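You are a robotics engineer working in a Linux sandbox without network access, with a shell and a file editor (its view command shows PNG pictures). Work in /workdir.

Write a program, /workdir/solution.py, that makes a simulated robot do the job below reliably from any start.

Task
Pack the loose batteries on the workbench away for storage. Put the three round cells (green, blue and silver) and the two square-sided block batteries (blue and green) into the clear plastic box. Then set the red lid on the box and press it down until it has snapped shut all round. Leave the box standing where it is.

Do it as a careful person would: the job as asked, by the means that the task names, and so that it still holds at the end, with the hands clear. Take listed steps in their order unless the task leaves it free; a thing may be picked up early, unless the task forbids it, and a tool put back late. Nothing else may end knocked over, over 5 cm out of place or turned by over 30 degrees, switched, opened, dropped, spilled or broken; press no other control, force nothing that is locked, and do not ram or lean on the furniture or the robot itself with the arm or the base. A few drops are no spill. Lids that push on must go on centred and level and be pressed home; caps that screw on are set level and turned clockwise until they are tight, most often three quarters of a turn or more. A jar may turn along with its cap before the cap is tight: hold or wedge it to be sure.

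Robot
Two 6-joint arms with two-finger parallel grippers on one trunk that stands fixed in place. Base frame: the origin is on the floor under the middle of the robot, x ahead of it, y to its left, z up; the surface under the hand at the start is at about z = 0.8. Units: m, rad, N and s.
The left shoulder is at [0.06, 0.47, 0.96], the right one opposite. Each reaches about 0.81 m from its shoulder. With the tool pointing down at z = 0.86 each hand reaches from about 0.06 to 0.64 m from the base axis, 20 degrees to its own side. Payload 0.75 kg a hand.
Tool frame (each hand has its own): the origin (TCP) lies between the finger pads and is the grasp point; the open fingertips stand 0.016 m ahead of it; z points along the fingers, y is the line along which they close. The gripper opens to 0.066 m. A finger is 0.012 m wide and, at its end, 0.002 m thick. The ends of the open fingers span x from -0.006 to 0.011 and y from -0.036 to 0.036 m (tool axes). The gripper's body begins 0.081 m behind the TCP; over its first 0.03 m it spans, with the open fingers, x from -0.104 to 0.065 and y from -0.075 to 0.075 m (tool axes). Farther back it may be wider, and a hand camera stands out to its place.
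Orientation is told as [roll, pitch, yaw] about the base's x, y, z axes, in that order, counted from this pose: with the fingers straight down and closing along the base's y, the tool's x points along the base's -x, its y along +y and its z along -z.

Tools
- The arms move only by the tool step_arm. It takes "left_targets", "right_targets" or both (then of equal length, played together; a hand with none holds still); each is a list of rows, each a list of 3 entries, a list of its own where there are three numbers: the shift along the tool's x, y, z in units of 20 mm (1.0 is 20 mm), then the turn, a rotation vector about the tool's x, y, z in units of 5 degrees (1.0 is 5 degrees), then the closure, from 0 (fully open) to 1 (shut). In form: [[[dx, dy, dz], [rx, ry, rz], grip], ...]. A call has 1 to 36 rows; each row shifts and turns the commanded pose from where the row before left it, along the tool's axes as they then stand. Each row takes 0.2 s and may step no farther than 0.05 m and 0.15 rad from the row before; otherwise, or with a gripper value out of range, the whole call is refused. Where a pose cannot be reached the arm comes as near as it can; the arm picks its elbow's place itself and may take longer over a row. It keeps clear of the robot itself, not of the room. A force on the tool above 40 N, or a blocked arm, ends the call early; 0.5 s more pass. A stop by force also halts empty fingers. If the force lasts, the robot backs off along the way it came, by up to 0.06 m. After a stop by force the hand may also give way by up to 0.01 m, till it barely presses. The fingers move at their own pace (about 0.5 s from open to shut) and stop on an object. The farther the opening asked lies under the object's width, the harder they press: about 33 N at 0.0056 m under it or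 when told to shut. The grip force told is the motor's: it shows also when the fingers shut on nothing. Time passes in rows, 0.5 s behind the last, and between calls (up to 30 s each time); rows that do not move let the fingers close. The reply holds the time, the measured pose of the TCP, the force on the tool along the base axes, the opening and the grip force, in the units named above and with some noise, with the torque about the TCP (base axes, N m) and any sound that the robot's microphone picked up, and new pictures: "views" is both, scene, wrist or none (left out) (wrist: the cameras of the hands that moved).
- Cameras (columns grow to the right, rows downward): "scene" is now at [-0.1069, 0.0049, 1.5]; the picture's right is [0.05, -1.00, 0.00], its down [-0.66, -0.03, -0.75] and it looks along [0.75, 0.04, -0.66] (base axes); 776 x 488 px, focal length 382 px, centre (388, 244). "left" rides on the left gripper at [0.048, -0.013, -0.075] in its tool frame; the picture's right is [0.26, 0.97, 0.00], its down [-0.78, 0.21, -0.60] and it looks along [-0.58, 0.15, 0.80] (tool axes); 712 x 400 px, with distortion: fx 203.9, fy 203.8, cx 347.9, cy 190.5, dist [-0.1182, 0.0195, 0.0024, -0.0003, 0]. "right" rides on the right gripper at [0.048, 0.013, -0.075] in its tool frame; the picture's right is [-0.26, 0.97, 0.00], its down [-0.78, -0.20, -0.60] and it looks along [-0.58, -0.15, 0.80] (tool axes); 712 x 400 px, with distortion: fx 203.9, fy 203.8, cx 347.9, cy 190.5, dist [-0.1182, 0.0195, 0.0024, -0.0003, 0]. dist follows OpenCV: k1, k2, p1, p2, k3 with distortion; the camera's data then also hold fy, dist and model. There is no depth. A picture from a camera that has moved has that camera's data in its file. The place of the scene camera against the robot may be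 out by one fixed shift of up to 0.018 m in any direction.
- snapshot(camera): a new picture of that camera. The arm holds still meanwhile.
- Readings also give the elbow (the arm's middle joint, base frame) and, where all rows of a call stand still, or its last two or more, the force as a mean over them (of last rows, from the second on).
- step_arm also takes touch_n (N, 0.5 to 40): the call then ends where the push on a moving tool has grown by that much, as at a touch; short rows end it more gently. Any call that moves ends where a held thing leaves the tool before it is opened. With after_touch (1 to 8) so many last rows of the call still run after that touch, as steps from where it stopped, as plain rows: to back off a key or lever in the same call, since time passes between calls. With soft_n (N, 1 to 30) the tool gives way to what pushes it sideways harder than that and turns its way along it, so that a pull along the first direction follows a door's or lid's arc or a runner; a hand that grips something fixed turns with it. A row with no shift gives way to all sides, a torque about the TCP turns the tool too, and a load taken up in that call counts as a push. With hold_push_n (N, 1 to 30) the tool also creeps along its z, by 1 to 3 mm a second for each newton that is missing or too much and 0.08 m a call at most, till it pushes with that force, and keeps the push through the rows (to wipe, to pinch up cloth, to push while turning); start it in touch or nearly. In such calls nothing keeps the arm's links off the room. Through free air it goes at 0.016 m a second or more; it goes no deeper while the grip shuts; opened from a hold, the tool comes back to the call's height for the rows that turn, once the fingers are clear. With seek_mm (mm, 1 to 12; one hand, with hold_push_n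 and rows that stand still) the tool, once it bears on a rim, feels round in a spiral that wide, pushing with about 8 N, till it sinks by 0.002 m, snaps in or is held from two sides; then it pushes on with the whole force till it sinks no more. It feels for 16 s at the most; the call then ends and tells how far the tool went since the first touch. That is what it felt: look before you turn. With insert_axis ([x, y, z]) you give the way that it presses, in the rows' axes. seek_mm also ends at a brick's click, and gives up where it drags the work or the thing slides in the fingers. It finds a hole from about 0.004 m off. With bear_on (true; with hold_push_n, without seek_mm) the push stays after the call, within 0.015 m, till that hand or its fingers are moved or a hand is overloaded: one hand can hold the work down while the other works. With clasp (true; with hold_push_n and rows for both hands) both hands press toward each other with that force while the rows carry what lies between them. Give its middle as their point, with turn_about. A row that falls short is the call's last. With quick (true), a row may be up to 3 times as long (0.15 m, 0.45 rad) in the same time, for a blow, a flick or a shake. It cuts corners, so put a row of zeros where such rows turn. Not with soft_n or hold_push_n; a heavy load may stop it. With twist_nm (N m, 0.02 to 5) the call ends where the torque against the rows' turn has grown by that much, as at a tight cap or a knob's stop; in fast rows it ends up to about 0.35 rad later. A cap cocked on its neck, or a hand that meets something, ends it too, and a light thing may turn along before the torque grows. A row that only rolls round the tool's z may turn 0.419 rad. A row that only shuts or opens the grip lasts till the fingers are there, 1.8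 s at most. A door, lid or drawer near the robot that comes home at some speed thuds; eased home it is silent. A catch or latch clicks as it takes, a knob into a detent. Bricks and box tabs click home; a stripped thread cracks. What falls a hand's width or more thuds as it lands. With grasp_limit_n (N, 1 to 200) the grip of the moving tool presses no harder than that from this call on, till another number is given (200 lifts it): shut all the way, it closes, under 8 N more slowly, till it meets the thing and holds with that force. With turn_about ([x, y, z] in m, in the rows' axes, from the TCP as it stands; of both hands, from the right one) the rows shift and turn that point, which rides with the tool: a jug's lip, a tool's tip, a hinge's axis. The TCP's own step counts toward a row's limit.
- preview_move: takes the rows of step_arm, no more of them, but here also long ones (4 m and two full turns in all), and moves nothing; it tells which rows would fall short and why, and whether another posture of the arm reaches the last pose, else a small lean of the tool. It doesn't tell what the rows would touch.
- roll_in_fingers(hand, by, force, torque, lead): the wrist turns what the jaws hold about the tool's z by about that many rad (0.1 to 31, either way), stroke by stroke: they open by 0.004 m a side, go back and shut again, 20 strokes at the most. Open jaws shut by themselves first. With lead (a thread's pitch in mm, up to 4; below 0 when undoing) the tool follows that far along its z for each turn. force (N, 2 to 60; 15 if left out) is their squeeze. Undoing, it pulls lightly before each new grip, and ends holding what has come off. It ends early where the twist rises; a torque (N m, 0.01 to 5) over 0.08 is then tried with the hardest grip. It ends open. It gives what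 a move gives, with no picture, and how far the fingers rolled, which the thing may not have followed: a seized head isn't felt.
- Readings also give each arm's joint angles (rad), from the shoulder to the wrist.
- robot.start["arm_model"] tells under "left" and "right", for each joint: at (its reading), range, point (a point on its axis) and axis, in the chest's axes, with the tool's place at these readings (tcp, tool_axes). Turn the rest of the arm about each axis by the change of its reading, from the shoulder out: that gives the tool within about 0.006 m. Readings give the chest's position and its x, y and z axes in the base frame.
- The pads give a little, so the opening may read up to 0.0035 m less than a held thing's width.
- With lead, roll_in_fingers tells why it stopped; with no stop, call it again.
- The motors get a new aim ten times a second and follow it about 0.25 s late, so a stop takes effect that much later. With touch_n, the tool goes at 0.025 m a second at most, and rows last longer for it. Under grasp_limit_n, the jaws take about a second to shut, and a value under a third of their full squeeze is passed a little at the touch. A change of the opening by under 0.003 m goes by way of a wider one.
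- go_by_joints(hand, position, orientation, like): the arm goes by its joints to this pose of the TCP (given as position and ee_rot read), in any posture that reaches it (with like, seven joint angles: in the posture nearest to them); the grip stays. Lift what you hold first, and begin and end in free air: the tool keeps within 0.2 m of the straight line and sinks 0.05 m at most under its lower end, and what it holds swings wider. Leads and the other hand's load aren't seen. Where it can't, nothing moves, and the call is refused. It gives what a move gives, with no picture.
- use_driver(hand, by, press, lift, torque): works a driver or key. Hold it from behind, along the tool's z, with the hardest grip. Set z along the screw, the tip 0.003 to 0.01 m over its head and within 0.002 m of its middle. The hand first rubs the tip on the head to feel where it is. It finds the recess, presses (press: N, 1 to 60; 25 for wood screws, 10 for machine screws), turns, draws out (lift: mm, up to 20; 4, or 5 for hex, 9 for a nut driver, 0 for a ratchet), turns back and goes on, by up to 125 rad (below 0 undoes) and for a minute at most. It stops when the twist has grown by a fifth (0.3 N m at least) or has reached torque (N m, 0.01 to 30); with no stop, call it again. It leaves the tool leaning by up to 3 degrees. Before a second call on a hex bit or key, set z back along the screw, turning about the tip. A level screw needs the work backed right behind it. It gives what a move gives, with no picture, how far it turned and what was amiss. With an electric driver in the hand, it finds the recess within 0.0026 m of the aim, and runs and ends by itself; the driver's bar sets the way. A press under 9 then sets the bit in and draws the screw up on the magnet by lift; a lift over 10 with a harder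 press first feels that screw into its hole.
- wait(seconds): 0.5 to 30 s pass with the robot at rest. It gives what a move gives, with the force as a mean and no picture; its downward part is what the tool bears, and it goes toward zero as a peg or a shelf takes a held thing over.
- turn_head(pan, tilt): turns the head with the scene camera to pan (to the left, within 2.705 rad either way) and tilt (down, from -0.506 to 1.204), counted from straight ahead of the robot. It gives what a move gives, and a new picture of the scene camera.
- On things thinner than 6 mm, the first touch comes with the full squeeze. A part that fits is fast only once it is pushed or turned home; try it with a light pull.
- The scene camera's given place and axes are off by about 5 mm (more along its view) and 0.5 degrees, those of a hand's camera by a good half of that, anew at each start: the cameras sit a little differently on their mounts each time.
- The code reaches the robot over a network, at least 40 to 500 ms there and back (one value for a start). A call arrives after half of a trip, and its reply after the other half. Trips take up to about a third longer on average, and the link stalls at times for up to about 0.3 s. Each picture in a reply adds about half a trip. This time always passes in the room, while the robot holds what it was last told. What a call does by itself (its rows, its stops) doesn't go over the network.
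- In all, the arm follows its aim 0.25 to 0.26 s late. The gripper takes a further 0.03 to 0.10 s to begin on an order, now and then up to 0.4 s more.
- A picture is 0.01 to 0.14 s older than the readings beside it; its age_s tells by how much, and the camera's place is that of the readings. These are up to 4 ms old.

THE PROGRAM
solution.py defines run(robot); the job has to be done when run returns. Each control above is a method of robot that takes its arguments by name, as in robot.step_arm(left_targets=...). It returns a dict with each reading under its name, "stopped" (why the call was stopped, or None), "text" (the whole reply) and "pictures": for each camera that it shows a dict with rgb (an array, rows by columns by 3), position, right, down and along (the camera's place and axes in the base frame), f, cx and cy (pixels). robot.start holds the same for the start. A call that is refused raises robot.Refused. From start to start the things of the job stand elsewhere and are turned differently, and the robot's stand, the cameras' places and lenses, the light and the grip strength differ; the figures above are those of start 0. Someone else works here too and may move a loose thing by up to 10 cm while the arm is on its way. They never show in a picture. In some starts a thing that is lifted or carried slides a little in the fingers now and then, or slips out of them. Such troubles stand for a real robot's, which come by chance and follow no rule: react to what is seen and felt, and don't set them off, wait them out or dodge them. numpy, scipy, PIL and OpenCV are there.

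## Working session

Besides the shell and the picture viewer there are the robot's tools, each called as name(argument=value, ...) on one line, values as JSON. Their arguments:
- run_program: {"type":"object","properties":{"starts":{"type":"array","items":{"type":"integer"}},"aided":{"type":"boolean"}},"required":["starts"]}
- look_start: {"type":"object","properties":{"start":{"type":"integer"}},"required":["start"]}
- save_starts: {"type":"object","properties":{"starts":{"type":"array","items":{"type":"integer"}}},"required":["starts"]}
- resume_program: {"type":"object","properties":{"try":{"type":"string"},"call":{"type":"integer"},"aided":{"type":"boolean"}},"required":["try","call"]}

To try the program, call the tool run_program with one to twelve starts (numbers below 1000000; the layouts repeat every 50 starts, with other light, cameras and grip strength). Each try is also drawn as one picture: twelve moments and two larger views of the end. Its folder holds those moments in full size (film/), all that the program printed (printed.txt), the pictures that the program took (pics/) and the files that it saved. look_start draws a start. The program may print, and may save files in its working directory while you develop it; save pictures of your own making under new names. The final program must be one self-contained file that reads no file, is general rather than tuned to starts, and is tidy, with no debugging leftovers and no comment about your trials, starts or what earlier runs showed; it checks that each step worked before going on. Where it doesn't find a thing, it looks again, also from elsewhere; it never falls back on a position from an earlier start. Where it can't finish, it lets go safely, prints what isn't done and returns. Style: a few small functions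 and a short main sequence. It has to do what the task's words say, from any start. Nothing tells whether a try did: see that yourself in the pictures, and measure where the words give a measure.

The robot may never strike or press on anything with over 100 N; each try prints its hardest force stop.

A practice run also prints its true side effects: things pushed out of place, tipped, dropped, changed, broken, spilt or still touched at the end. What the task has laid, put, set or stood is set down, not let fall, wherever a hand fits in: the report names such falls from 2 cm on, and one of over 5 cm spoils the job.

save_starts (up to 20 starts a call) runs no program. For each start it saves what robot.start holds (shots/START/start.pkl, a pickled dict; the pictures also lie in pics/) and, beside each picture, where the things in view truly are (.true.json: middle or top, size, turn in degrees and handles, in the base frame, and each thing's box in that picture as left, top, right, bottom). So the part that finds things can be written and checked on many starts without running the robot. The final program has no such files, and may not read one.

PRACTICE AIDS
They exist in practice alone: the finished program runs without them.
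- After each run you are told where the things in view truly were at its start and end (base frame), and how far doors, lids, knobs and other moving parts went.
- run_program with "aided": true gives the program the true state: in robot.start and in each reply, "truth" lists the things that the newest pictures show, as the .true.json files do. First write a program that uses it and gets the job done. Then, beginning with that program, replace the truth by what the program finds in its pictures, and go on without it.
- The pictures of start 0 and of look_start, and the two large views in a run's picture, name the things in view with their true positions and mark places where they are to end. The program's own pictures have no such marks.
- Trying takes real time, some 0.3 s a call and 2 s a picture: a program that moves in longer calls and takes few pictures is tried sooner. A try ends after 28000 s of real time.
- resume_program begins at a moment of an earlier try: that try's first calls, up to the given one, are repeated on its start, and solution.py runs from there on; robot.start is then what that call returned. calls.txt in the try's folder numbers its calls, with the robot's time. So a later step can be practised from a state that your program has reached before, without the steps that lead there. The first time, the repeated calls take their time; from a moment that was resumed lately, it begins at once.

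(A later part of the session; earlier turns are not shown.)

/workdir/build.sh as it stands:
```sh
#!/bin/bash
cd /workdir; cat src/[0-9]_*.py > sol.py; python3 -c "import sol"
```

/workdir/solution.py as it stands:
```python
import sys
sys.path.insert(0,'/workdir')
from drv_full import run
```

```bash
cd /workdir && cat src/7_*.py; python3 - <<'E'
import pickle,glob,numpy as np
E
```

```text
# ---------------------------------------------------------------- the batteries

def strain(q):
    """Cost of postures: infinite out of reach, and growing as the arm straightens or a joint nears its end."""
    _, shoulder, elbow, forearm, wrist, roll = np.moveaxis(abs(q), -1, 0)
    cost = (10 * ramp(shoulder, 1.02, 1.17) ** 2 + 2 * ramp(elbow, 1.2, 0.8) ** 2 + 5 * ramp(forearm, 2.6, 3) ** 2
            + ramp(wrist, 0.6, 0.2) + ramp(roll, 2.6, 3))
    return np.where(reachable(q), cost, np.inf)


def squeeze(clearance, wanted):
    """Cost of having less room than wanted."""
    return (np.maximum(wanted - clearance, 0) / (2.5 * MM)) ** 2


def hovers(arm, T):
    return norm(gap(arm.tool(), raised(T, HOVER)) * [1, 1, 1, 0.03, 0.03, 0.03], axis=-1) < 0.02


def hover(arm, T):
    arm.rig.other(arm).park()
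    if not hovers(arm, T):
        arm.travel(arm.joints(raised(T, HOVER)))


def effort(arm, tools):
    """Cost of coming down onto tool poses; those that the hand hovers over already are favoured."""
    return strain(arm.joints(tools)) + 0.1 * strain(arm.joints(raised(tools, HOVER))) + 2 * ~hovers(arm, tools)


def grasps(battery):
    """Tool poses that hold a battery across a level axis, its width in each, and their costs."""
    middle, axes = battery.pose[:3, 3], battery.pose[:3, :3].T
    tilts = (-12, 0, 12) if isinstance(battery, Cell) else (0,)
    level = [k for k in (0, 1) if abs(axes[k, 2]) < 0.5]
    k, sense, lean, tilt = grid(level, (1, -1), range(-56, 57, 8), tilts).T
    across, lean, tilt = axes[k.astype(int)] * sense[:, None], lean * DEG, tilt * DEG
    height = np.maximum(middle[2] - 4.5 * MM + (middle[2] > TABLE + 0.015) * 8 * MM, TABLE + 1.5 * MM + 5 * MM * abs(np.sin(lean)))
    tools = (pose(middle * [1, 1, 0] + np.outer(height, Z)) @ spin(Z, np.arctan2(-across[:, 0], across[:, 1]))
             @ spin(X, tilt) @ aim(0, lean) @ pose(-TIP))
    return tools, 2 * np.where(k, battery.b, battery.a), (lean / 0.6) ** 2 + (tilt / 0.15) ** 2


def berths(rig, battery, lying):
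    """Poses for a battery in the box, and their costs.

    Cells go to one end and blocks to the other. Where the floor is crowded, a lying battery goes on top of the cells.
    """
    box, cell, upright = rig.box, isinstance(battery, Cell), abs(lying[2, 2]) > 0.5
    x, y, z, yaw, roll = (grid(range(-52, 53, 2), (0,), (8, 20), (80, 90, 100, 260, 270, 280), range(-24, 25, 12)) if cell else
                          grid(range(-56, 57, 4), range(-18, 19, 6), (8,) if upright else (8, 20), range(0, 360, 30), (0,))).T
    lengthwise = lying[:3, 0 if upright else 2]
    stance = spin(Z, -np.arctan2(lengthwise[1], lengthwise[0])) @ pose(-np.r_[lying[:2, 3], box.pose[2, 3]]) @ lying
    poses = box.pose @ pose(np.c_[x, y, z] * MM) @ spin(Z, yaw * DEG) @ stance @ spin(Z, roll * DEG)
    body = carried(poses, np.vstack([along(closed(battery.ring(z)), 5 * MM)[0] for z in np.linspace(-battery.h, battery.h, 7)]))
    room = np.min([thing.distance(body) for thing in rig.known() if thing is not battery], axis=(0, 2))
    far_end = np.sign(box.pose[:3, 0] @ (box.pose[:3, 3] - rig.left.shoulder))
    costs = squeeze(room, 6.5 * MM) + (roll / 30) ** 2 + (-0.12 if cell else 0.05) * far_end * x - 0.03 * abs(y) + 0.5 * z
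    keep = room > min(MM, room.max() - 2 * MM)
    return poses[keep], costs[keep] - costs[keep].min()


def best_berth(arm, battery, width, tools, costs, limit):
    """Cost and tool pose of the best way to set a battery down, if one is cheaper than the limit."""
    costs, best = costs + effort(arm, tools), None
    harmless = [battery, *arm.rig.arms, *(other for other in arm.rig.batteries if isinstance(other, Cell))]
    for batch in np.array_split(np.argsort(costs), 1 + len(costs) // 60):
        if costs[batch[0]] < limit:
            totals = costs[batch] + squeeze(arm.clearance(tools[batch], width + 0.005, harmless), 9 * MM)
            if totals.min() < limit:
                limit, best = totals.min(), tools[batch[totals.argmin()]]
    return limit, best


def plan_grasp(rig, battery):
    """The best arm, grasp and width for taking a battery and setting it down in the box."""
    tools, widths, grasp_costs = grasps(battery)
    places, place_costs = berths(rig, battery, battery.pose)
    options = []
    for arm in rig.arms:
        costs = grasp_costs + effort(arm, tools) + 0.2 * norm(arm.joints(tools) - arm.q, axis=1)
        options += [(cost + squeeze(arm.clearance(tool, width + 0.018, [battery, *rig.arms]), 6 * MM), arm, tool, width)
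                    for cost, tool, width in zip(costs, tools, widths) if cost < np.inf]
    best, plan = 50, None
    for cost, arm, tool, width in sorted(options, key=lambda option: option[0]):
        more, place = best_berth(arm, battery, width, places @ inv(battery.pose) @ tool, place_costs, best - cost)
        if place is not None:
            best, plan = cost + more, (arm, tool, width)
    if plan is None:
        raise Trouble(f"no way to take the {battery.name} to the box")
    return plan


def find_battery(rig, battery):
    """Search for a battery. One that was last over the box and shows nowhere lies hidden in it."""
    try:
        find(rig, battery)
    except Missing:
        if not rig.box.spans(battery):
            raise
        battery.pose, battery.astray = raised(battery.pose, TABLE + 0.015 - battery.pose[2, 3]), False


def take_battery(rig, battery):
    """Bring a hand over a battery, looking and planning anew until it is seen to lie still, and lift it."""
    before = None
    for _ in range(5):
        if battery.astray:
            find_battery(rig, battery)
        if rig.box.holds(battery):
            return None
        arm, grasp, width = plan_grasp(rig, battery)
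        arm.opening = OPEN
        hover(arm, grasp)
        if battery.stays(before):
            arm.opening = width + 0.018
            arm.move(raised(grasp, HOVER))
            arm.settle(raised(grasp, 0.025), 2 * MM)
            arm.settle(grasp, 2 * MM, free=False)
            arm.seize(battery, width)
            arm.move(raised(grasp, 0.03))
            return arm
        before = battery.pose
        locate(glance(rig, arm), battery)
    raise Trouble(f"the {battery.name} does not lie still")


def track_box(rig, views):
    """Update the box and the batteries in it."""
    box = rig.box
    before, inside = box.pose, list(filter(box.holds, rig.batteries))
    if not (locate(views, box, reach=0.15) or locate(views[-1:], box, reach=0.15)):
        find(rig, box)
    if box.pose[:3, 0] @ before[:3, 0] < 0:
        box.pose = box.pose @ spin(Z, np.pi)
    for battery in inside:
        battery.pose = box.pose @ inv(before) @ battery.pose


def stow_battery(rig, arm):
    """Bring the held battery over the box, looking and planning anew until that stands still, and set it down."""
    battery, width, before = arm.held, arm.width + MM, None
    for _ in range(5):
        places, costs = berths(rig, battery, arm.source @ arm.hold)
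        _, place = best_berth(arm, battery, width, places @ inv(arm.hold), costs, 60)
        if place is None:
            break
        hover(arm, place)
        if rig.box.stays(before):
            return arm.put_down(place, 0.006)
        before = rig.box.pose
        track_box(rig, glance(rig, arm))
    raise Trouble(f"no way to set the {battery.name} down in the box")


def check_contents(rig, arm, newest):
    """Look where the batteries lie in the box. If the newest does not show there, it is searched for."""
    views = inspect(rig, arm, rig.box.pose[:3, 3], 0.2) + [rig.look(rig.head)]
    track_box(rig, views)
    for battery in filter(rig.box.holds, rig.batteries):
        if not locate(views, battery, reach=0.035) and battery is newest:
            find_battery(rig, battery)
        battery.astray = False


def pack(rig):
    """Put the batteries into the box, the cells first. One that keeps giving trouble waits for the others."""
    while loose := [battery for battery in rig.batteries if not rig.box.holds(battery)]:
        battery = min(loose, key=lambda other: other.tries // 3)
        battery.tries += 1
        if arm := take_battery(rig, battery):
            stow_battery(rig, arm)
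            check_contents(rig, arm, battery)
        if not rig.box.holds(battery):
            raise Trouble(f"the {battery.name} did not end up in the box")
```

View /workdir/runs/081_start217/film.png

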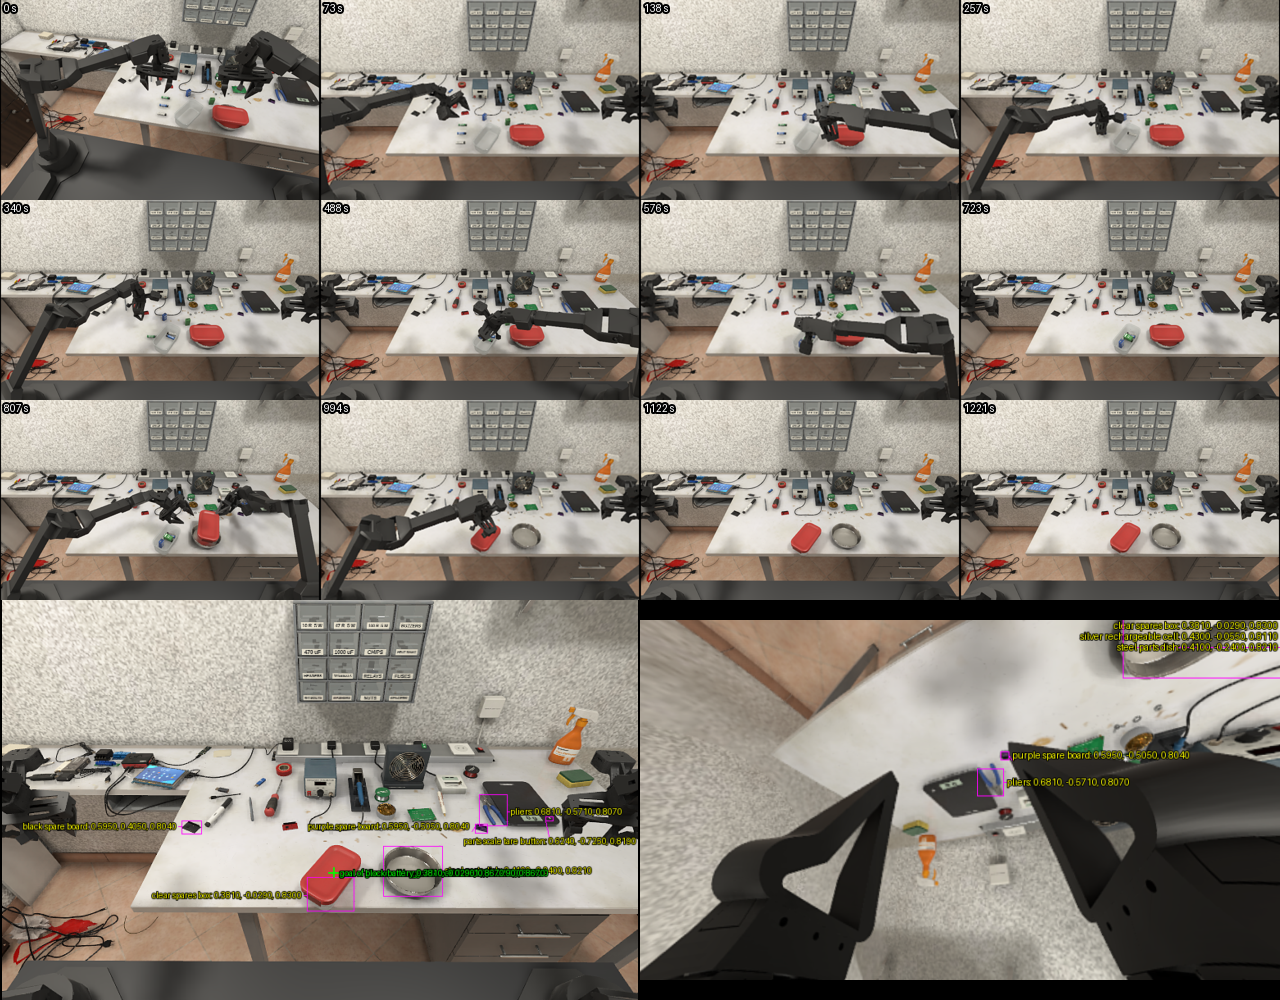

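```bash
cd /workdir && ./build.sh && cp sol.py solution.py && cp -r src src_bak5 && python3 -c "import solution" && wc -l solution.py && grep -nE "open\(|pickle|truth|import " solution.py; awk 'length>130' solution.py | wc -l
```

```text
1395 solution.py
7:import copy
8:import itertools
10:import cv2
11:import numpy as np
12:from numpy.linalg import inv, norm
13:from scipy.ndimage import gaussian_filter1d
14:from scipy.spatial.transform import Rotation
4
```

run_program(starts=[20,21,22,23,24,25,26,27,28,29])

```text
start 20: the program ran to its end; ended at 745 s after 315 calls; force stops 0; side effects: none; picture: runs/082_start20/film.png
truly, at the start (base frame, m): green rechargeable cell middle [0.4, 0.1, 0.807], turned 0.0 degrees; clear spares box middle [0.296, -0.03, 0.83], turned 82.0 degrees; blue rechargeable cell middle [0.34, 0.1, 0.807], turned 0.0 degrees; silver rechargeable cell middle [0.28, 0.1, 0.807], turned 0.0 degrees; block battery middle [0.432, -0.029, 0.824], turned 77.0 degrees; block battery middle [0.487, -0.148, 0.824], turned -9.0 degrees; lid middle [0.31, -0.24, 0.85], turned -90.0 degrees; steel parts dish middle [0.31, -0.24, 0.821], turned -90.0 degrees; red spare board middle [0.5, 0.095, 0.804], turned -79.0 degrees; soldering iron cord middle [0.528, -0.045, 0.808]; brass wool tip cleaner middle [0.56, -0.215, 0.814], turned -90.0 degrees; touch stylus middle [0.581, 0.231, 0.804], turned 104.0 degrees; circuit board with a cold joint middle [0.55, -0.33, 0.806], turned -84.0 degrees; soldering iron middle [0.65, -0.135, 0.838], turned 90.0 degrees; marker pen middle [0.56, 0.33, 0.809], turned -20.0 degrees; cross screwdriver middle [0.64, 0.155, 0.815], turned -6.0 degrees
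truly, at the end (base frame, m): clear spares box middle [0.298, -0.036, 0.83], turned 82.0 degrees; purple spare board middle [0.495, -0.505, 0.804], turned -113.0 degrees; black spare board middle [0.495, 0.405, 0.804], turned -116.0 degrees; pliers middle [0.581, -0.571, 0.807], turned 2.0 degrees; steel parts dish middle [0.31, -0.24, 0.821], turned -90.0 degrees; circuit board with a cold joint middle [0.55, -0.33, 0.806], turned -84.0 degrees; marker pen middle [0.56, 0.33, 0.809], turned -20.0 degrees; flux pen middle [0.604, -0.413, 0.807], turned -97.0 degrees; parts scale middle [0.61, -0.67, 0.809], turned -90.0 degrees; wing nut middle [0.508, -0.265, 0.807], turned -50.0 degrees; large washer middle [0.503, -0.225, 0.801], turned -10.0 degrees; stub aerial middle [0.647, 0.333, 0.804], turned 14.0 degrees
truly, parts that move: parts scale tare button slides from 0 (shut) to 2 (open) mm: -0 at the start, -0 to -0 on the way, -0 at the end; heat dial turns from -125 (shut) to 125 (open) degrees: -125 at the start, -125 to -125 on the way, -125 at the end; soldering station switch turns from -10 (shut) to 10 (open) degrees: -10 at the start, -10 to -10 on the way, -10 at the end; fume fan switch turns from -10 (shut) to 10 (open) degrees: -10 at the start, -10 to -10 on the way, -10 at the end; fan rotor turns from 0 (shut) to 360 (open) degrees: -0 at the start, -0 to -0 on the way, -0 at the end; charger spring contact slides from 0 (shut) to 4 (open) mm: -0 at the start, -0 to -0 on the way, -0 at the end

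start 21: the program ran to its end; ended at 949 s after 365 calls; force stops 0; side effects: none; picture: runs/082_start21/film.png
truly, at the start (base frame, m): green rechargeable cell middle [0.5, 0.1, 0.807], turned 0.0 degrees; clear spares box middle [0.386, -0.072, 0.83], turned 12.0 degrees; blue rechargeable cell middle [0.44, 0.1, 0.807], turned 0.0 degrees; silver rechargeable cell middle [0.38, 0.1, 0.807], turned 0.0 degrees; block battery middle [0.503, 0.034, 0.824], turned -79.0 degrees; block battery middle [0.519, -0.04, 0.824], turned -38.0 degrees; lid middle [0.41, -0.24, 0.85], turned -90.0 degrees; steel parts dish middle [0.41, -0.24, 0.821], turned -90.0 degrees; red spare board middle [0.6, 0.095, 0.804], turned -79.0 degrees; soldering iron cord middle [0.628, -0.045, 0.808]; touch stylus middle [0.681, 0.231, 0.804], turned 104.0 degrees
truly, at the end (base frame, m): clear spares box middle [0.392, -0.062, 0.83], turned 13.0 degrees; purple spare board middle [0.595, -0.505, 0.804], turned -113.0 degrees; steel parts dish middle [0.41, -0.242, 0.821], turned -91.0 degrees; black spare board middle [0.595, 0.405, 0.804], turned -116.0 degrees; pliers middle [0.681, -0.571, 0.807], turned 2.0 degrees
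truly, parts that move: heat dial turns from -125 (shut) to 125 (open) degrees: -125 at the start, -125 to -125 on the way, -125 at the end; soldering station switch turns from -10 (shut) to 10 (open) degrees: -10 at the start, -10 to -10 on the way, -10 at the end; parts scale tare button slides from 0 (shut) to 2 (open) mm: -0 at the start, -0 to -0 on the way, -0 at the end

start 22: the program ran to its end; ended at 1114 s after 416 calls; force stops 0; side effects: none; picture: runs/082_start22/film.png
truly, at the start (base frame, m): green rechargeable cell middle [0.45, 0.15, 0.807], turned 0.0 degrees; clear spares box middle [0.383, 0.015, 0.83], turned -61.0 degrees; blue rechargeable cell middle [0.39, 0.15, 0.807], turned 0.0 degrees; silver rechargeable cell middle [0.33, 0.15, 0.807], turned 0.0 degrees; block battery middle [0.5, 0.031, 0.824], turned -111.0 degrees; block battery middle [0.47, -0.116, 0.824], turned 119.0 degrees; lid middle [0.36, -0.19, 0.85], turned -90.0 degrees; steel parts dish middle [0.36, -0.19, 0.821], turned -90.0 degrees; red spare board middle [0.55, 0.145, 0.804], turned -79.0 degrees; touch stylus middle [0.631, 0.281, 0.804], turned 104.0 degrees; marker pen middle [0.61, 0.38, 0.809], turned -20.0 degrees; black spare board middle [0.545, 0.455, 0.804], turned -116.0 degrees; soldering iron cord middle [0.578, 0.005, 0.808]; cross screwdriver middle [0.69, 0.205, 0.815], turned -6.0 degrees; heat dial middle [0.68, 0.05, 0.83], turned to -125.0 degrees (shut -125.0, open 125.0); brass wool tip cleaner middle [0.61, -0.165, 0.814], turned -90.0 degrees
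truly, at the end (base frame, m): clear spares box middle [0.388, 0.019, 0.83], turned -61.0 degrees; silver rechargeable cell middle [0.413, -0.026, 0.811], turned 117.0 degrees; purple spare board middle [0.545, -0.455, 0.804], turned -113.0 degrees; black spare board middle [0.545, 0.455, 0.804], turned -116.0 degrees; pliers middle [0.631, -0.521, 0.807], turned 2.0 degrees; marker pen middle [0.61, 0.38, 0.809], turned -20.0 degrees; steel parts dish middle [0.359, -0.19, 0.821], turned -89.0 degrees; parts scale middle [0.66, -0.62, 0.809], turned -90.0 degrees; circuit board with a cold joint middle [0.6, -0.28, 0.806], turned -84.0 degrees; flux pen middle [0.654, -0.363, 0.807], turned -97.0 degrees
truly, parts that move: heat dial turns from -125 (shut) to 125 (open) degrees: -125 at the start, -125 to -125 on the way, -125 at the end; parts scale tare button slides from 0 (shut) to 2 (open) mm: -0 at the start, -0 to -0 on the way, -0 at the end; soldering station switch turns from -10 (shut) to 10 (open) degrees: -10 at the start, -10 to -10 on the way, -10 at the end; fan rotor turns from 0 (shut) to 360 (open) degrees: -0 at the start, -0 to -0 on the way, -0 at the end

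start 23: the program ran to its end; ended at 705 s after 310 calls; force stops 0; side effects: none; picture: runs/082_start23/film.png
truly, at the start (base frame, m): green rechargeable cell middle [0.4, 0.15, 0.807], turned 0.0 degrees; clear spares box middle [0.308, 0.015, 0.83], turned -84.0 degrees; blue rechargeable cell middle [0.34, 0.15, 0.807], turned 0.0 degrees; silver rechargeable cell middle [0.28, 0.15, 0.807], turned 0.0 degrees; block battery middle [0.397, 0.089, 0.824], turned 37.0 degrees; block battery middle [0.418, -0.171, 0.824], turned 81.0 degrees; lid middle [0.31, -0.19, 0.85], turned -90.0 degrees; steel parts dish middle [0.31, -0.19, 0.821], turned -90.0 degrees; red spare board middle [0.5, 0.145, 0.804], turned -79.0 degrees; soldering iron cord middle [0.528, 0.005, 0.808]; brass wool tip cleaner middle [0.56, -0.165, 0.814], turned -90.0 degrees; circuit board with a cold joint middle [0.55, -0.28, 0.806], turned -84.0 degrees; soldering iron middle [0.65, -0.085, 0.838], turned 90.0 degrees; heat dial middle [0.63, 0.05, 0.83], turned to -125.0 degrees (shut -125.0, open 125.0)
truly, at the end (base frame, m): clear spares box middle [0.312, 0.004, 0.83], turned -83.0 degrees; purple spare board middle [0.495, -0.455, 0.804], turned -113.0 degrees; black spare board middle [0.495, 0.455, 0.804], turned -116.0 degrees; parts scale tare button middle [0.524, -0.675, 0.819], slid to -0.0 (shut 0.0, open 0.002); pliers middle [0.581, -0.521, 0.807], turned 2.0 degrees; marker pen middle [0.56, 0.38, 0.809], turned -20.0 degrees; parts scale middle [0.61, -0.62, 0.809], turned -90.0 degrees; flux pen middle [0.604, -0.363, 0.807], turned -97.0 degrees; circuit board with a cold joint middle [0.55, -0.28, 0.806], turned -84.0 degrees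; steel parts dish middle [0.31, -0.19, 0.821], turned -90.0 degrees; stub aerial middle [0.647, 0.383, 0.804], turned 14.0 degrees; touch stylus middle [0.581, 0.281, 0.804], turned 104.0 degrees; wing nut middle [0.508, -0.215, 0.807], turned -50.0 degrees
truly, parts that move: heat dial turns from -125 (shut) to 125 (open) degrees: -125 at the start, -125 to -125 on the way, -125 at the end; parts scale tare button slides from 0 (shut) to 2 (open) mm: -0 at the start, -0 to -0 on the way, -0 at the end; soldering station switch turns from -10 (shut) to 10 (open) degrees: -10 at the start, -10 to -10 on the way, -10 at the end; fume fan switch turns from -10 (shut) to 10 (open) degrees: -10 at the start, -10 to -10 on the way, -10 at the end

start 24: the program ran to its end; ended at 751 s after 331 calls; force stops 0; side effects: none; picture: runs/082_start24/film.png
truly, at the start (base frame, m): green rechargeable cell middle [0.45, 0.15, 0.807], turned 0.0 degrees; clear spares box middle [0.364, -0.006, 0.83], turned -91.0 degrees; blue rechargeable cell middle [0.39, 0.15, 0.807], turned 0.0 degrees; silver rechargeable cell middle [0.33, 0.15, 0.807], turned 0.0 degrees; block battery middle [0.507, 0.11, 0.824], turned 65.0 degrees; block battery middle [0.472, -0.078, 0.824], turned -57.0 degrees; lid middle [0.36, -0.19, 0.85], turned -90.0 degrees; steel parts dish middle [0.36, -0.19, 0.821], turned -90.0 degrees; red spare board middle [0.55, 0.145, 0.804], turned -79.0 degrees; soldering iron cord middle [0.578, 0.005, 0.808]; brass wool tip cleaner middle [0.61, -0.165, 0.814], turned -90.0 degrees; circuit board with a cold joint middle [0.6, -0.28, 0.806], turned -84.0 degrees; soldering iron middle [0.7, -0.085, 0.838], turned 90.0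 degrees; touch stylus middle [0.631, 0.281, 0.804], turned 104.0 degrees; soldering station switch middle [0.684, 0.088, 0.827], turned to -10.0 degrees (shut -10.0, open 10.0); heat dial middle [0.68, 0.05, 0.83], turned to -125.0 degrees (shut -125.0, open 125.0)
truly, at the end (base frame, m): clear spares box middle [0.373, -0.01, 0.83], turned -92.0 degrees; purple spare board middle [0.545, -0.455, 0.804], turned -113.0 degrees; black spare board middle [0.545, 0.455, 0.804], turned -116.0 degrees; parts scale tare button middle [0.574, -0.675, 0.819], slid to -0.0 (shut 0.0, open 0.002); pliers middle [0.631, -0.521, 0.807], turned 2.0 degrees; marker pen middle [0.61, 0.38, 0.809], turned -20.0 degrees; steel parts dish middle [0.36, -0.19, 0.821], turned -90.0 degrees; parts scale middle [0.66, -0.62, 0.809], turned -90.0 degrees; circuit board with a cold joint middle [0.6, -0.28, 0.806], turned -84.0 degrees; flux pen middle [0.654, -0.363, 0.807], turned -97.0 degrees
truly, parts that move: soldering station switch turns from -10 (shut) to 10 (open) degrees: -10 at the start, -10 to -10 on the way, -10 at the end; heat dial turns from -125 (shut) to 125 (open) degrees: -125 at the start, -125 to -125 on the way, -125 at the end; parts scale tare button slides from 0 (shut) to 2 (open) mm: -0 at the start, -0 to -0 on the way, -0 at the end

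start 25: the program ran to its end; ended at 912 s after 368 calls; force stops 0; side effects: none; picture: runs/082_start25/film.png
truly, at the start (base frame, m): green rechargeable cell middle [0.5, 0.1, 0.807], turned 0.0 degrees; clear spares box middle [0.457, -0.043, 0.83], turned 81.0 degrees; blue rechargeable cell middle [0.44, 0.1, 0.807], turned 0.0 degrees; silver rechargeable cell middle [0.38, 0.1, 0.807], turned 0.0 degrees; block battery middle [0.551, -0.024, 0.824], turned 1.0 degrees; block battery middle [0.555, -0.164, 0.824], turned 43.0 degrees; lid middle [0.41, -0.24, 0.85], turned -90.0 degrees; steel parts dish middle [0.41, -0.24, 0.821], turned -90.0 degrees; large nut middle [0.588, -0.19, 0.803], turned -90.0 degrees; large washer middle [0.603, -0.225, 0.801], turned -10.0 degrees; wing nut middle [0.608, -0.265, 0.807], turned -50.0 degrees; brass wool tip cleaner middle [0.66, -0.215, 0.814], turned -90.0 degrees; soldering iron cord middle [0.628, -0.045, 0.808]; circuit board with a cold joint middle [0.65, -0.33, 0.806], turned -84.0 degrees; soldering iron middle [0.75, -0.135, 0.838], turned 90.0 degrees; solder reel middle [0.745, -0.215, 0.813], turned -78.0 degrees
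truly, at the end (base frame, m): clear spares box middle [0.465, -0.043, 0.83], turned 81.0 degrees; blue rechargeable cell middle [0.454, -0.094, 0.811], turned -109.0 degrees; silver rechargeable cell middle [0.46, -0.073, 0.811], turned 80.0 degrees; purple spare board middle [0.595, -0.505, 0.804], turned -113.0 degrees; steel parts dish middle [0.409, -0.241, 0.821], turned -88.0 degrees; black spare board middle [0.595, 0.405, 0.804], turned -116.0 degrees; pliers middle [0.681, -0.572, 0.807], turned 2.0 degrees; parts scale tare button middle [0.624, -0.725, 0.819], slid to -0.0 (shut 0.0, open 0.002); circuit board with a cold joint middle [0.65, -0.33, 0.806], turned -84.0 degrees
truly, parts that move: parts scale tare button slides from 0 (shut) to 2 (open) mm: -0 at the start, -0 to -0 on the way, -0 at the end; heat dial turns from -125 (shut) to 125 (open) degrees: -125 at the start, -125 to -125 on the way, -125 at the end; soldering station switch turns from -10 (shut) to 10 (open) degrees: -10 at the start, -10 to -10 on the way, -10 at the end
pack: the fingers missed the blue cell

start 26: the program ran to its end; ended at 737 s after 323 calls; force stops 0; side effects: none; picture: runs/082_start26/film.png
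truly, at the start (base frame, m): green rechargeable cell middle [0.45, 0.15, 0.807], turned 0.0 degrees; clear spares box middle [0.34, 0.0, 0.83], turned -90.0 degrees; blue rechargeable cell middle [0.39, 0.15, 0.807], turned 0.0 degrees; silver rechargeable cell middle [0.33, 0.15, 0.807], turned 0.0 degrees; block battery middle [0.441, -0.077, 0.824], turned -162.0 degrees; block battery middle [0.492, 0.021, 0.824], turned -35.0 degrees; lid middle [0.36, -0.19, 0.85], turned -90.0 degrees; steel parts dish middle [0.36, -0.19, 0.821], turned -90.0 degrees; soldering iron cord middle [0.578, 0.005, 0.808]; brass wool tip cleaner middle [0.61, -0.165, 0.814], turned -90.0 degrees; circuit board with a cold joint middle [0.6, -0.28, 0.806], turned -84.0 degrees; soldering iron middle [0.7, -0.085, 0.838], turned 90.0 degrees; red spare board middle [0.55, 0.145, 0.804], turned -79.0 degrees; solder reel middle [0.695, -0.165, 0.813], turned -78.0 degrees; heat dial middle [0.68, 0.05, 0.83], turned to -125.0 degrees (shut -125.0, open 125.0); iron stand middle [0.711, -0.085, 0.827], turned -90.0 degrees
truly, at the end (base frame, m): clear spares box middle [0.335, -0.002, 0.83], turned -91.0 degrees; purple spare board middle [0.545, -0.455, 0.804], turned -113.0 degrees; black spare board middle [0.545, 0.455, 0.804], turned -116.0 degrees; pliers middle [0.631, -0.522, 0.807], turned 2.0 degrees; marker pen middle [0.61, 0.38, 0.809], turned -20.0 degrees; steel parts dish middle [0.36, -0.19, 0.821], turned -91.0 degrees; parts scale middle [0.66, -0.62, 0.809], turned -90.0 degrees; circuit board with a cold joint middle [0.6, -0.28, 0.806], turned -84.0 degrees; flux pen middle [0.654, -0.363, 0.807], turned -97.0 degrees
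truly, parts that move: heat dial turns from -125 (shut) to 125 (open) degrees: -125 at the start, -125 to -125 on the way, -125 at the end; parts scale tare button slides from 0 (shut) to 2 (open) mm: -0 at the start, -0 to -0 on the way, -0 at the end; soldering station switch turns from -10 (shut) to 10 (open) degrees: -10 at the start, -10 to -10 on the way, -10 at the end; fume fan switch turns from -10 (shut) to 10 (open) degrees: -10 at the start, -10 to -10 on the way, -10 at the end

start 27: the program ran to its end; ended at 707 s after 307 calls; force stops 0; side effects: none; picture: runs/082_start27/film.png
truly, at the start (base frame, m): green rechargeable cell middle [0.45, 0.1, 0.807], turned 0.0 degrees; clear spares box middle [0.34, -0.038, 0.83], turned 85.0 degrees; blue rechargeable cell middle [0.39, 0.1, 0.807], turned 0.0 degrees; silver rechargeable cell middle [0.33, 0.1, 0.807], turned 0.0 degrees; block battery middle [0.446, -0.071, 0.824], turned 87.0 degrees; block battery middle [0.47, -0.226, 0.824], turned 2.0 degrees; lid middle [0.36, -0.24, 0.85], turned -90.0 degrees; steel parts dish middle [0.36, -0.24, 0.821], turned -90.0 degrees; red spare board middle [0.55, 0.095, 0.804], turned -79.0 degrees; soldering iron cord middle [0.578, -0.045, 0.808]; touch stylus middle [0.631, 0.231, 0.804], turned 104.0 degrees; brass wool tip cleaner middle [0.61, -0.215, 0.814], turned -90.0 degrees; cross screwdriver middle [0.69, 0.155, 0.815], turned -6.0 degrees; marker pen middle [0.61, 0.33, 0.809], turned -20.0 degrees; soldering station switch middle [0.684, 0.038, 0.827], turned to -10.0 degrees (shut -10.0, open 10.0); circuit board with a cold joint middle [0.6, -0.33, 0.806], turned -84.0 degrees
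truly, at the end (base frame, m): clear spares box middle [0.34, -0.038, 0.83], turned 86.0 degrees; purple spare board middle [0.545, -0.505, 0.804], turned -113.0 degrees; black spare board middle [0.545, 0.405, 0.804], turned -116.0 degrees; steel parts dish middle [0.36, -0.24, 0.821], turned -90.0 degrees; pliers middle [0.631, -0.571, 0.807], turned 2.0 degrees; circuit board with a cold joint middle [0.6, -0.33, 0.806], turned -84.0 degrees; marker pen middle [0.61, 0.33, 0.809], turned -20.0 degrees; wing nut middle [0.558, -0.265, 0.807], turned -50.0 degrees; flux pen middle [0.654, -0.413, 0.807], turned -97.0 degrees; parts scale middle [0.66, -0.67, 0.809], turned -90.0 degrees; large washer middle [0.553, -0.225, 0.801], turned -10.0 degrees
truly, parts that move: soldering station switch turns from -10 (shut) to 10 (open) degrees: -10 at the start, -10 to -10 on the way, -10 at the end; parts scale tare button slides from 0 (shut) to 2 (open) mm: -0 at the start, -0 to -0 on the way, -0 at the end; heat dial turns from -125 (shut) to 125 (open) degrees: -125 at the start, -125 to -125 on the way, -125 at the end; fume fan switch turns from -10 (shut) to 10 (open) degrees: -10 at the start, -10 to -10 on the way, -10 at the end

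start 28: the program ran to its end; ended at 827 s after 353 calls; force stops 0; side effects: none; picture: runs/082_start28/film.png
truly, at the start (base frame, m): green rechargeable cell middle [0.45, 0.15, 0.807], turned 0.0 degrees; clear spares box middle [0.333, 0.023, 0.83], turned -98.0 degrees; blue rechargeable cell middle [0.39, 0.15, 0.807], turned 0.0 degrees; silver rechargeable cell middle [0.33, 0.15, 0.807], turned 0.0 degrees; block battery middle [0.472, 0.013, 0.824], turned -136.0 degrees; block battery middle [0.465, -0.183, 0.824], turned -44.0 degrees; lid middle [0.36, -0.19, 0.85], turned -90.0 degrees; steel parts dish middle [0.36, -0.19, 0.821], turned -90.0 degrees; soldering iron cord middle [0.578, 0.005, 0.808]; brass wool tip cleaner middle [0.61, -0.165, 0.814], turned -90.0 degrees; soldering iron middle [0.7, -0.085, 0.838], turned 90.0 degrees; circuit board with a cold joint middle [0.6, -0.28, 0.806], turned -84.0 degrees; red spare board middle [0.55, 0.145, 0.804], turned -79.0 degrees; heat dial middle [0.68, 0.05, 0.83], turned to -125.0 degrees (shut -125.0, open 125.0); solder reel middle [0.695, -0.165, 0.813], turned -77.0 degrees; iron stand middle [0.711, -0.085, 0.827], turned -90.0 degrees
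truly, at the end (base frame, m): clear spares box middle [0.324, 0.017, 0.83], turned -95.0 degrees; black spare board middle [0.545, 0.455, 0.804], turned -116.0 degrees; purple spare board middle [0.545, -0.455, 0.804], turned -113.0 degrees; pliers middle [0.631, -0.521, 0.807], turned 2.0 degrees; marker pen middle [0.61, 0.38, 0.809], turned -20.0 degrees; steel parts dish middle [0.36, -0.19, 0.821], turned -90.0 degrees; parts scale middle [0.66, -0.62, 0.809], turned -90.0 degrees; circuit board with a cold joint middle [0.6, -0.28, 0.806], turned -84.0 degrees; flux pen middle [0.654, -0.363, 0.807], turned -97.0 degrees
truly, parts that move: heat dial turns from -125 (shut) to 125 (open) degrees: -125 at the start, -125 to -125 on the way, -125 at the end; soldering station switch turns from -10 (shut) to 10 (open) degrees: -10 at the start, -10 to -10 on the way, -10 at the end; parts scale tare button slides from 0 (shut) to 2 (open) mm: -0 at the start, -0 to -0 on the way, -0 at the end; fume fan switch turns from -10 (shut) to 10 (open) degrees: -10 at the start, -10 to -10 on the way, -10 at the end

start 29: the program ran to its end; ended at 770 s after 316 calls; force stops 0; side effects: none; picture: runs/082_start29/film.png
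truly, at the start (base frame, m): green rechargeable cell middle [0.5, 0.2, 0.807], turned 0.0 degrees; clear spares box middle [0.386, 0.077, 0.83], turned -166.0 degrees; blue rechargeable cell middle [0.44, 0.2, 0.807], turned 0.0 degrees; silver rechargeable cell middle [0.38, 0.2, 0.807], turned 0.0 degrees; block battery middle [0.556, -0.042, 0.824], turned 61.0 degrees; block battery middle [0.538, 0.068, 0.824], turned 24.0 degrees; lid middle [0.41, -0.14, 0.85], turned -90.0 degrees; steel parts dish middle [0.41, -0.14, 0.821], turned -90.0 degrees; soldering iron cord middle [0.628, 0.055, 0.808]
truly, at the end (base frame, m): clear spares box middle [0.391, 0.069, 0.83], turned -166.0 degrees; silver rechargeable cell middle [0.444, 0.079, 0.811], turned 2.0 degrees; black spare board middle [0.595, 0.505, 0.804], turned -116.0 degrees; purple spare board middle [0.595, -0.405, 0.804], turned -113.0 degrees; pliers middle [0.681, -0.471, 0.807], turned 2.0 degrees; marker pen middle [0.66, 0.43, 0.809], turned -20.0 degrees
truly, parts that move: heat dial turns from -125 (shut) to 125 (open) degrees: -125 at the start, -125 to -125 on the way, -125 at the end; soldering station switch turns from -10 (shut) to 10 (open) degrees: -10 at the start, -10 to -10 on the way, -10 at the end; fume fan switch turns from -10 (shut) to 10 (open) degrees: -10 at the start, -10 to -10 on the way, -10 at the end; fan rotor turns from 0 (shut) to 360 (open) degrees: -0 at the start, -0 to -0 on the way, -0 at the end
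```

```bash
cd /workdir && cmp sol.py solution.py && ls runs | tail -14 && ls runs/082_start20 runs/082_start20/film && ls runs/082_start20/pics | tail -20 && cat runs/082_start2*/printed.txt | head -40
```

```text
081_start215
081_start216
081_start217
081_start218
082_start20
082_start21
082_start22
082_start23
082_start24
082_start25
082_start26
082_start27
082_start28
082_start29
runs/082_start20:
calls.txt
film
film.png
pics
printed.txt
solution.py

runs/082_start20/film:
00_0s.png
01_31s.png
02_93s.png
03_136s.png
04_211s.png
05_274s.png
06_358s.png
07_448s.png
08_514s.png
09_561s.png
10_683s.png
11_745s.png
298_left.json
298_left.png
301_left.json
301_left.png
308_right.json
308_right.png
311_right.json
311_right.png
314_scene.json
314_scene.png
334_left.json
334_left.png
337_left.json
337_left.png
343_right.json
343_right.png
347_right.json
347_right.png
351_scene.json
351_scene.png
pack: the fingers missed the blue cell
```

View /workdir/runs/082_start20/film.png

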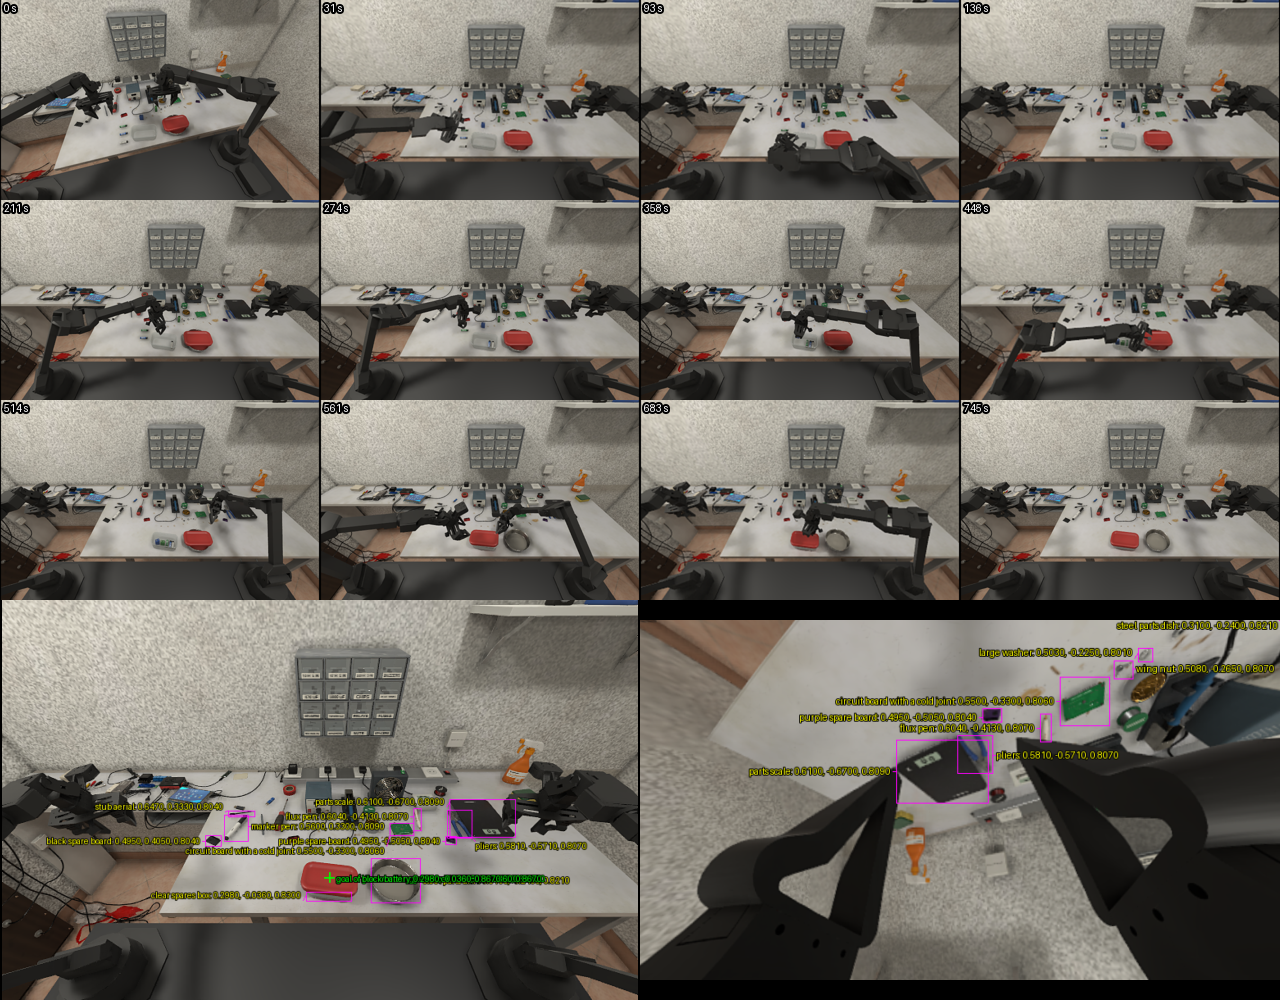

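```bash
cd /workdir && for s in 20 21 22 23 24 25 26 27 28 29; do echo $s $(ls runs/082_start$s/pics/*.png | xargs -n1 basename | tr '\n' ' ' | tail -c 420); done; tail -5 runs/082_start20/calls.txt | cut -c1-300
```

```text
20 cene.png 201_right.png 203_scene.png 212_right.png 214_scene.png 222_right.png 224_scene.png 230_left.png 234_left.png 239_right.png 242_right.png 246_scene.png 250_scene.png 253_right.png 268_left.png 270_scene.png 272_left.png 274_right.png 277_scene.png 279_left.png 281_right.png 298_left.png 301_left.png 308_right.png 311_right.png 314_scene.png 334_left.png 337_left.png 343_right.png 347_right.png 351_scene.png
21 _left.png 253_scene.png 255_left.png 257_right.png 269_right.png 272_right.png 275_scene.png 278_scene.png 281_right.png 295_left.png 297_scene.png 299_left.png 301_right.png 304_scene.png 306_left.png 308_right.png 326_left.png 330_left.png 337_right.png 340_right.png 343_scene.png 353_left.png 358_left.png 364_right.png 367_right.png 370_scene.png 387_left.png 390_left.png 396_right.png 399_right.png 403_scene.png
22 _scene.png 307_scene.png 310_right.png 322_left.png 325_scene.png 327_left.png 329_right.png 342_left.png 345_left.png 350_right.png 353_right.png 356_scene.png 361_scene.png 364_left.png 378_right.png 380_scene.png 382_right.png 384_left.png 387_scene.png 389_right.png 391_left.png 408_left.png 411_left.png 415_right.png 418_right.png 421_scene.png 441_left.png 444_left.png 448_right.png 451_right.png 454_scene.png
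23 cene.png 197_right.png 199_scene.png 208_right.png 210_scene.png 218_right.png 220_scene.png 225_left.png 229_left.png 234_right.png 237_right.png 242_scene.png 245_scene.png 248_right.png 261_left.png 263_scene.png 265_left.png 267_right.png 270_scene.png 272_left.png 274_right.png 290_left.png 293_left.png 299_right.png 302_right.png 306_scene.png 329_left.png 333_left.png 337_right.png 340_right.png 344_scene.png
24 _right.png 216_scene.png 221_left.png 225_left.png 230_right.png 234_right.png 237_scene.png 240_scene.png 243_right.png 255_left.png 257_scene.png 259_left.png 261_right.png 264_scene.png 266_left.png 268_right.png 284_left.png 287_left.png 292_right.png 295_right.png 299_scene.png 312_left.png 315_left.png 319_right.png 323_right.png 327_scene.png 352_left.png 355_left.png 359_right.png 363_right.png 367_scene.png
25 cene.png 259_right.png 261_scene.png 272_right.png 274_scene.png 282_right.png 284_scene.png 289_left.png 292_left.png 299_right.png 303_right.png 306_scene.png 309_scene.png 312_right.png 324_left.png 327_scene.png 329_left.png 331_right.png 334_scene.png 336_left.png 338_right.png 356_left.png 360_left.png 364_right.png 368_right.png 371_scene.png 390_left.png 393_left.png 397_right.png 400_right.png 404_scene.png
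26 cene.png 198_right.png 200_scene.png 209_right.png 211_scene.png 220_right.png 222_scene.png 227_left.png 231_left.png 239_right.png 243_right.png 246_scene.png 251_scene.png 255_right.png 269_left.png 271_scene.png 273_left.png 275_right.png 278_scene.png 280_left.png 282_right.png 301_left.png 304_left.png 311_right.png 314_right.png 318_scene.png 342_left.png 345_left.png 349_right.png 352_right.png 357_scene.png
27 ne.png 194_right.png 196_scene.png 199_right.png 201_scene.png 212_right.png 214_scene.png 222_right.png 224_scene.png 228_right.png 231_right.png 235_scene.png 240_scene.png 243_right.png 256_left.png 258_scene.png 260_left.png 262_right.png 265_scene.png 267_left.png 269_right.png 289_left.png 292_left.png 300_right.png 303_right.png 307_scene.png 327_left.png 330_left.png 336_right.png 339_right.png 342_scene.png
28 _right.png 231_scene.png 236_left.png 239_left.png 247_right.png 252_right.png 255_scene.png 260_scene.png 263_right.png 278_left.png 280_scene.png 282_left.png 284_right.png 287_scene.png 289_left.png 291_right.png 308_left.png 311_left.png 318_right.png 321_right.png 325_scene.png 339_left.png 342_left.png 346_right.png 349_right.png 354_scene.png 376_left.png 379_left.png 385_right.png 388_right.png 391_scene.png
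29 9_scene.png 203_left.png 205_scene.png 214_left.png 217_scene.png 225_left.png 227_scene.png 232_left.png 236_left.png 241_right.png 246_right.png 249_scene.png 254_scene.png 257_right.png 271_left.png 273_scene.png 275_left.png 277_right.png 280_scene.png 282_left.png 284_right.png 304_left.png 307_left.png 314_right.png 318_right.png 321_scene.png 337_left.png 340_left.png 346_right.png 350_right.png 353_scene.png
311 736.2 s snapshot
312 742.8 s step_arm
313 743.9 s step_arm
314 745.1 s wait
315 745.3 s snapshot
```

```bash
cd /workdir && cat > verify_montage.py <<'EOF'
import sys, glob, os, json, numpy as np, cv2
batch=sys.argv[1]; out=sys.argv[2]; starts=sys.argv[3:]
rows=[]
for s in starts:
    d=f'runs/{batch}_start{s}/pics'
    fs=sorted(glob.glob(d+'/*.png'))
    names=[os.path.basename(f) for f in fs]
    cams=[n.split('_')[1][:-4] for n in names]
    # contents: the last wrist picture before the first pair of consecutive scene pictures late in the run
    idx=[i for i in range(len(cams)-2) if cams[i]=='scene' and cams[i+1]=='scene' and cams[i-1]!='scene' and cams[i-2]!='scene' and int(names[i][:3])>170]
    i=idx[0]
    pick=[fs[i-2],fs[i-1],fs[-3],fs[-2]]
    ims=[]
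    for f in pick:
        im=cv2.imread(f)
        im=im[20:300,170:540]
        cv2.putText(im,f'{s} {os.path.basename(f)[:-4]}',(4,16),0,0.5,(0,255,255),1)
        ims.append(im)
    rows.append(np.hstack(ims))
cv2.imwrite(out,np.vstack(rows))
EOF
python3 verify_montage.py 082 v082a.png 20 21 22 23 24; python3 verify_montage.py 082 v082b.png 25 26 27 28 29
```

```text
(no output)
```

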